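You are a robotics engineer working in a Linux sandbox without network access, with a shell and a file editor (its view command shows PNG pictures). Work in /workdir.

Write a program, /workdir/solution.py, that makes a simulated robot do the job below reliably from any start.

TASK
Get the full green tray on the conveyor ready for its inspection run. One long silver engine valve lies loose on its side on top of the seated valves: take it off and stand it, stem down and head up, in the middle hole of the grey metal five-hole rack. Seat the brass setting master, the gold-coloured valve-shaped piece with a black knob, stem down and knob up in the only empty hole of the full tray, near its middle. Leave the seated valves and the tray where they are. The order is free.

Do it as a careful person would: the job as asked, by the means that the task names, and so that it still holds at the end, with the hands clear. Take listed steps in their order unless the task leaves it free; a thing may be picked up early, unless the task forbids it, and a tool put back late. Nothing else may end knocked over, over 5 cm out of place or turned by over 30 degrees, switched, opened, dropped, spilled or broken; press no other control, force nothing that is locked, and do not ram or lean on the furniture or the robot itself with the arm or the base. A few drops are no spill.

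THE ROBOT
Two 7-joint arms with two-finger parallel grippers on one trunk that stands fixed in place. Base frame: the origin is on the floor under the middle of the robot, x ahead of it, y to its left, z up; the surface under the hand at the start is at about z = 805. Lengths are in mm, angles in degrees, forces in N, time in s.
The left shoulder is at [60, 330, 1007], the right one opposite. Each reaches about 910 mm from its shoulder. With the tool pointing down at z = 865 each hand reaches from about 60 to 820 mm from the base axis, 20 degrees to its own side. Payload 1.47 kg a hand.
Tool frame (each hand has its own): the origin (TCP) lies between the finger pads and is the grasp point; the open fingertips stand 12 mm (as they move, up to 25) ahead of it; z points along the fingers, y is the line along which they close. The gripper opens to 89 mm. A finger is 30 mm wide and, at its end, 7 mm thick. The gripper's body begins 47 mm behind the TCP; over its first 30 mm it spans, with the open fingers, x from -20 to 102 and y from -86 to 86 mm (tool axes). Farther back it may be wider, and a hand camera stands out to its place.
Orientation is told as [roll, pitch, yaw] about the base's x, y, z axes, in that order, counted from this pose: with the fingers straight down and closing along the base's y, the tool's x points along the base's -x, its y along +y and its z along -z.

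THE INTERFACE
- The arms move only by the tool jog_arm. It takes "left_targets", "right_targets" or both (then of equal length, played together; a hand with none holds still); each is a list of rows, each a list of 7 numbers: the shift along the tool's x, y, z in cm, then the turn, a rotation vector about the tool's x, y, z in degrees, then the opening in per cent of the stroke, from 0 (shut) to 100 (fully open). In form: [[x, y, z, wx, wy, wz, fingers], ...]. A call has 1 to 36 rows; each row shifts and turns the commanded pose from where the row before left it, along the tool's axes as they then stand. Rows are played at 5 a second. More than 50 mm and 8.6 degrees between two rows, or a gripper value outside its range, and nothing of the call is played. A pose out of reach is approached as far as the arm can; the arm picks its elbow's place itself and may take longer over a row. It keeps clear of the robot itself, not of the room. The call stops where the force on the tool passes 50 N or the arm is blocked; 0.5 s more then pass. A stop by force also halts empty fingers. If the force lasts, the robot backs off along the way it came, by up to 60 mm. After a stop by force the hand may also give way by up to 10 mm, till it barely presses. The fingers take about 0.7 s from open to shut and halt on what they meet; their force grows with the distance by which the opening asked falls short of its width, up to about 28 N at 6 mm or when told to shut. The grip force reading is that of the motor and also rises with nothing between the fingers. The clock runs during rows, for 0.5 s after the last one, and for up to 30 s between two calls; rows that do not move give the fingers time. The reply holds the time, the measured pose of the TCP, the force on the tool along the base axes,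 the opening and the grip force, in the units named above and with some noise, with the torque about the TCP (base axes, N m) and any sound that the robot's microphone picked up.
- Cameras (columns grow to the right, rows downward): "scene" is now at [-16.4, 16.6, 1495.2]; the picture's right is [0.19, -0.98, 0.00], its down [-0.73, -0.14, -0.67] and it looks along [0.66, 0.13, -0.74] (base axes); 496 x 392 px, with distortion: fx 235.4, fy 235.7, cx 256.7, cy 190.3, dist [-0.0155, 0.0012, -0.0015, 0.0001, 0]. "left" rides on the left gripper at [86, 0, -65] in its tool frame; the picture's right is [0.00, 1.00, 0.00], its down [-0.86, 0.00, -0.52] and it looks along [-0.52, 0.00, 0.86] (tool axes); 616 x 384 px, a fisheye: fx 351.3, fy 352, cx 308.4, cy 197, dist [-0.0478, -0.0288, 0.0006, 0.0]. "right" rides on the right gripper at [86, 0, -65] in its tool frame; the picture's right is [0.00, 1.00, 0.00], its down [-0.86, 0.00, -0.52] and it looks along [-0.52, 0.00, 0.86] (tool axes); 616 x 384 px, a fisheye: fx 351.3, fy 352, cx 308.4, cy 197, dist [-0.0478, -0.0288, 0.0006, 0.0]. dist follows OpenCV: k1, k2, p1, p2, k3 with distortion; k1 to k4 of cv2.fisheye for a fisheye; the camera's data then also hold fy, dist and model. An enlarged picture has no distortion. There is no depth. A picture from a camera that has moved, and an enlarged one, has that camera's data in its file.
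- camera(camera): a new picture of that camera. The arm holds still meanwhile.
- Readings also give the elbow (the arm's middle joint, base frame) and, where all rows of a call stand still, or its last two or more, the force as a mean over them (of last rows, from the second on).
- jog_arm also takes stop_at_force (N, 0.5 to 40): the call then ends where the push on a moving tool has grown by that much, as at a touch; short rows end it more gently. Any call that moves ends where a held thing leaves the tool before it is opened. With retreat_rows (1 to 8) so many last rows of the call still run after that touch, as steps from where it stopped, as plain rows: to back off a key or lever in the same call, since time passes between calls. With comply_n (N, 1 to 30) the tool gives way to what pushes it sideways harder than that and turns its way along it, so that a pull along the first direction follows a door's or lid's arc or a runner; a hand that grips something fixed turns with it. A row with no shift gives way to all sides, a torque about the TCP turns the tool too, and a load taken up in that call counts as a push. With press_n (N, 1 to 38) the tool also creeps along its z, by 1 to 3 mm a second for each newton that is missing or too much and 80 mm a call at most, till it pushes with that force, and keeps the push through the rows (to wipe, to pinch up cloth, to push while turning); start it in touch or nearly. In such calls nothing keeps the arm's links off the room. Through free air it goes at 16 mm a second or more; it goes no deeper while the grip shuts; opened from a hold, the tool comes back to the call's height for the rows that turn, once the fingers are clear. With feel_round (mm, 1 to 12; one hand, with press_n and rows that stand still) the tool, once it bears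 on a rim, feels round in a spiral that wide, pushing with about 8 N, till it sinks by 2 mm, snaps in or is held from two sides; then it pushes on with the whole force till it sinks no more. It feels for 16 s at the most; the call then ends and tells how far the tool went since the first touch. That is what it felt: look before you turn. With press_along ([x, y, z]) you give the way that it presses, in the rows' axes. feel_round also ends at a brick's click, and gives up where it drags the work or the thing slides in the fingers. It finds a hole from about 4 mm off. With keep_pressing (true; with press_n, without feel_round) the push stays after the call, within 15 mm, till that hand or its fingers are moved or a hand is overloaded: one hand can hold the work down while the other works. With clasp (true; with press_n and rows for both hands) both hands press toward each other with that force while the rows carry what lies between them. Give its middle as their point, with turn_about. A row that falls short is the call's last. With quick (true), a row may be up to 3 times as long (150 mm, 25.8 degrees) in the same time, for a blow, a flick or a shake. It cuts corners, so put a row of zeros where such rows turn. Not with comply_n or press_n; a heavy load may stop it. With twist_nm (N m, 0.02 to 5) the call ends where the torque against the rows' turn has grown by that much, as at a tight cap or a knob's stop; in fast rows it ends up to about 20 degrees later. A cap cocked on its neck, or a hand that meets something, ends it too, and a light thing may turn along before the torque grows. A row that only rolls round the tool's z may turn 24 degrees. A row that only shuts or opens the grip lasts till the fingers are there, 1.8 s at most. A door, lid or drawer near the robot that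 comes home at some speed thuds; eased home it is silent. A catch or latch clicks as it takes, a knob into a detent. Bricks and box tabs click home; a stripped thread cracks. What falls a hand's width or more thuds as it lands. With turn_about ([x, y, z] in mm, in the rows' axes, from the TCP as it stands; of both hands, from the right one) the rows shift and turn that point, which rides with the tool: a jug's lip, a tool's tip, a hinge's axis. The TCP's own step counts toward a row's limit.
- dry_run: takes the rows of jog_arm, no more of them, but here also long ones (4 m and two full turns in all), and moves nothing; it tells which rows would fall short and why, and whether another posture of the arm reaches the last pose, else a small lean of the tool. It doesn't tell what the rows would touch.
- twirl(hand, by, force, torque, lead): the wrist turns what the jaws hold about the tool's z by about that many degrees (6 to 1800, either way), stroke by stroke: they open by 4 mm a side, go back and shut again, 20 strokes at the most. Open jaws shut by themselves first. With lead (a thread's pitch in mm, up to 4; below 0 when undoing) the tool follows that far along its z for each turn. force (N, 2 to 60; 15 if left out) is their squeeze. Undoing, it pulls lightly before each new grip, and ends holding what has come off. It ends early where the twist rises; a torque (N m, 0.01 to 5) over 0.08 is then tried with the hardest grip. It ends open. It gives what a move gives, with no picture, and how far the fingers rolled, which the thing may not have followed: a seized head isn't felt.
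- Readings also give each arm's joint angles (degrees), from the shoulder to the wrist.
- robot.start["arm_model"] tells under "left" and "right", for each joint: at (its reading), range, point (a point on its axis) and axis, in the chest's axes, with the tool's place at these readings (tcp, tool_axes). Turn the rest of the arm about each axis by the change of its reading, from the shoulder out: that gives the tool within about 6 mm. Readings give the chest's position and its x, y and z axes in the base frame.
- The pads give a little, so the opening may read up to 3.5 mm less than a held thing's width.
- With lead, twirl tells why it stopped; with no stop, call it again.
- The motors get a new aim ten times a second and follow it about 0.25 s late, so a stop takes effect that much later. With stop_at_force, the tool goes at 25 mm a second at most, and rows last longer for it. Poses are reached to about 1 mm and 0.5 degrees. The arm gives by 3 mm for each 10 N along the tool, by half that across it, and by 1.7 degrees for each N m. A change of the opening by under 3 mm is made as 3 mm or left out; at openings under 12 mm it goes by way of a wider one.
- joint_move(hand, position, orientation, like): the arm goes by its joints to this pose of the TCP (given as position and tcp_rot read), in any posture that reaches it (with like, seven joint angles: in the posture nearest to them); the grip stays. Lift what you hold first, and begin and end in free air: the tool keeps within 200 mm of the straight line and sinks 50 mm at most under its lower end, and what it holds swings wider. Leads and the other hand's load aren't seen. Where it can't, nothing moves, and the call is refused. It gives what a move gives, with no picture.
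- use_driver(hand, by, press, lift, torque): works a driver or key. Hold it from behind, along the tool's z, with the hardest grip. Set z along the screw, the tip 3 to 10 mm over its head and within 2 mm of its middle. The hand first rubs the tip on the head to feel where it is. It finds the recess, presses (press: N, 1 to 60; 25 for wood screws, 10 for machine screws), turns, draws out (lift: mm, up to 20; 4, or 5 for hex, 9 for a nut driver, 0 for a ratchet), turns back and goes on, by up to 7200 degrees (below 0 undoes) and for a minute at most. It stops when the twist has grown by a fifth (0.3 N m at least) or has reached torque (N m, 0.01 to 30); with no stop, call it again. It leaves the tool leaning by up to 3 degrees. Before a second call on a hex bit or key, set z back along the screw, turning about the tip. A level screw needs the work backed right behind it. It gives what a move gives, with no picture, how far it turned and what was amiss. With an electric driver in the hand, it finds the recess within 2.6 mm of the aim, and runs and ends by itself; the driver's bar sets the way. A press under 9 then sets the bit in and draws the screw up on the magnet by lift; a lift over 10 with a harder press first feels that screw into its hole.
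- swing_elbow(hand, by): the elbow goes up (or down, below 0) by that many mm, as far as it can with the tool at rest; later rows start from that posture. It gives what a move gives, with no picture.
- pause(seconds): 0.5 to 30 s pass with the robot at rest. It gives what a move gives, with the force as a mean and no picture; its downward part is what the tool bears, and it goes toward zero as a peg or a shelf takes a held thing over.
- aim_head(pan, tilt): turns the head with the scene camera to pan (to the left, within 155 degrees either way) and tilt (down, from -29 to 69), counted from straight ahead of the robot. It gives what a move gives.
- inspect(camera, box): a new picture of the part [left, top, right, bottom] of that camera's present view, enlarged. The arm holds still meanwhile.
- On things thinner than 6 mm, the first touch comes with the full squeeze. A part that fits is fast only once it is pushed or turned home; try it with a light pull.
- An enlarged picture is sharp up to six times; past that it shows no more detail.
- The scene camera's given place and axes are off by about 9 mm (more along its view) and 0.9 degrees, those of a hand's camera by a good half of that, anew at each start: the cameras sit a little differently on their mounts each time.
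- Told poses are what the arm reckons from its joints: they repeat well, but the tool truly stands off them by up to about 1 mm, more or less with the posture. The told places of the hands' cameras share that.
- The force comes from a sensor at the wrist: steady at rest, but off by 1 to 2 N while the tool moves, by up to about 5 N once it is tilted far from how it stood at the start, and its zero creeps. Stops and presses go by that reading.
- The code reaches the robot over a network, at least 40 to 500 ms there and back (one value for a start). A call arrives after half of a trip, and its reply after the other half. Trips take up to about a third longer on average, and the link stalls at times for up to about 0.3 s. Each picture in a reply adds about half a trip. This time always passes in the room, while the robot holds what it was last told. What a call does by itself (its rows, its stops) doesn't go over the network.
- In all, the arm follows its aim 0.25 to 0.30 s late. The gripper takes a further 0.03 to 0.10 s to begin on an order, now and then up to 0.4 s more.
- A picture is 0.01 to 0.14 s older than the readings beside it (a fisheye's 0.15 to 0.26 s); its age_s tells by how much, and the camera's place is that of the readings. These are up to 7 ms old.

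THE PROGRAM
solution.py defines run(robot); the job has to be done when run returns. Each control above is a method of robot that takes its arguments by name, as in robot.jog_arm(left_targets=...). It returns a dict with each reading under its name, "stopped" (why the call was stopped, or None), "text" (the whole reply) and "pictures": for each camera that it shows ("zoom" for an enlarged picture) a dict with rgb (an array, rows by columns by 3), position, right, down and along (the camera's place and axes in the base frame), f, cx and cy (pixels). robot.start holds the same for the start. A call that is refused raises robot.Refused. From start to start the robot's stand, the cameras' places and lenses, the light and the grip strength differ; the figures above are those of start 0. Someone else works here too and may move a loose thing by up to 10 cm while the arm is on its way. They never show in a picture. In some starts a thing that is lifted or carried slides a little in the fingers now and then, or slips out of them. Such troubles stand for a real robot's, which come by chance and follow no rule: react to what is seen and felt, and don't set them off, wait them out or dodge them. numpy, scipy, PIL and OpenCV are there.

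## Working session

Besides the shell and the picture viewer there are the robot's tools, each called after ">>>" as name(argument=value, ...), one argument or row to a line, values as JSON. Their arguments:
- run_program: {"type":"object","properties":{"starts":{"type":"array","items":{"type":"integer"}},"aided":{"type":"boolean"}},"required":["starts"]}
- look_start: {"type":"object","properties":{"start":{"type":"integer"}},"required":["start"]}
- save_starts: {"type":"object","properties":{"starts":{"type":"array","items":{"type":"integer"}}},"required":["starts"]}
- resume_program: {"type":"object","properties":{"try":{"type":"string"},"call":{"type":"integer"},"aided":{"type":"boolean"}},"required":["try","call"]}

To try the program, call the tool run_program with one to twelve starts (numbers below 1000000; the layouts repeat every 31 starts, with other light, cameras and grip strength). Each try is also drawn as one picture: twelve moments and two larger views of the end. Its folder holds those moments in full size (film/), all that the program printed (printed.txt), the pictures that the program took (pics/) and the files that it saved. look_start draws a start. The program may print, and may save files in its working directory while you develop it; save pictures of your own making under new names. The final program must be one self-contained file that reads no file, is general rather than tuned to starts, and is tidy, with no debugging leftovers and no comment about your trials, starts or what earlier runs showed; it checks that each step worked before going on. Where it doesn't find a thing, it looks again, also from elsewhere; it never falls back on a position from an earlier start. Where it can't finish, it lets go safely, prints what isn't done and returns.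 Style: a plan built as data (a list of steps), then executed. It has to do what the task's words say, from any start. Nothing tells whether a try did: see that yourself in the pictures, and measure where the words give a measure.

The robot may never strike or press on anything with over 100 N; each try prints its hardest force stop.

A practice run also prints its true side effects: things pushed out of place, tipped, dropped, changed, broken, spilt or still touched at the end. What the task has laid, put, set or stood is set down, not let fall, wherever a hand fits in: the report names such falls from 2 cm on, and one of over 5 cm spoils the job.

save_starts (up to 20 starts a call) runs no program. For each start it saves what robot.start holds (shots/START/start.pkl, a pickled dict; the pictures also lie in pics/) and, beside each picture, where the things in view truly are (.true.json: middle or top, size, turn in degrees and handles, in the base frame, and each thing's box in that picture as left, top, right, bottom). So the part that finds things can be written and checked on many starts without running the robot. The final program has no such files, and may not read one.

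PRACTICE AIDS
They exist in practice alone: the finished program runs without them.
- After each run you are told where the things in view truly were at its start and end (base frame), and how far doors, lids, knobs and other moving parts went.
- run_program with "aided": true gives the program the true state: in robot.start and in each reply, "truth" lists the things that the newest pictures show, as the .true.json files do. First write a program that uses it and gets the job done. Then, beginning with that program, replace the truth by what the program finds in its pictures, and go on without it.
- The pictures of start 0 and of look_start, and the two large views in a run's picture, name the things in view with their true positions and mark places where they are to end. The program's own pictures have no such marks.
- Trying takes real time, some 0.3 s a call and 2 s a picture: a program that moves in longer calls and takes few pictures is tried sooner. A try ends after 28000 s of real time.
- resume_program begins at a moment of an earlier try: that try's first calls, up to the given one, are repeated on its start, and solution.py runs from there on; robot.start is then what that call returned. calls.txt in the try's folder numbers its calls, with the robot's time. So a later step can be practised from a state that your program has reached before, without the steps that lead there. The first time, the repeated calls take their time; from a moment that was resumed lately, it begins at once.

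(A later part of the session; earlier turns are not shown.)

View /workdir/dev/end_racks_030.png

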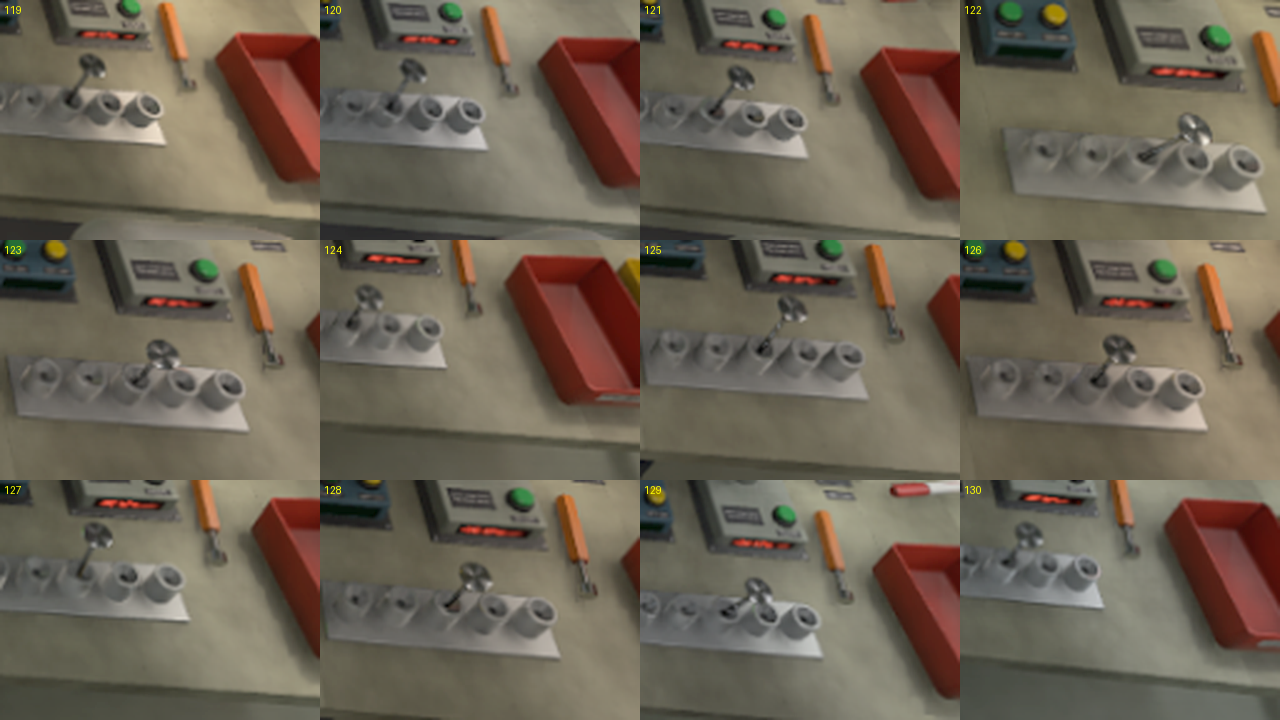

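View /workdir/dev/end_zooms_030.png

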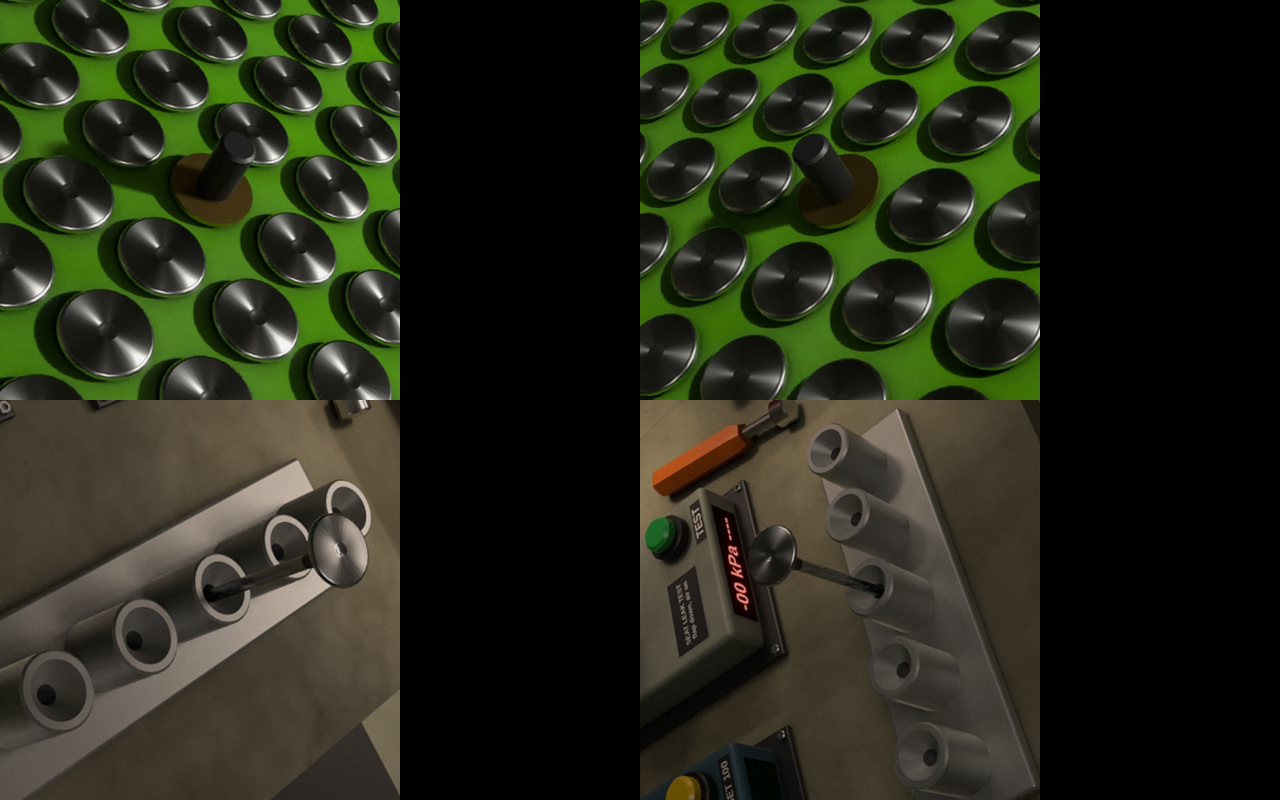

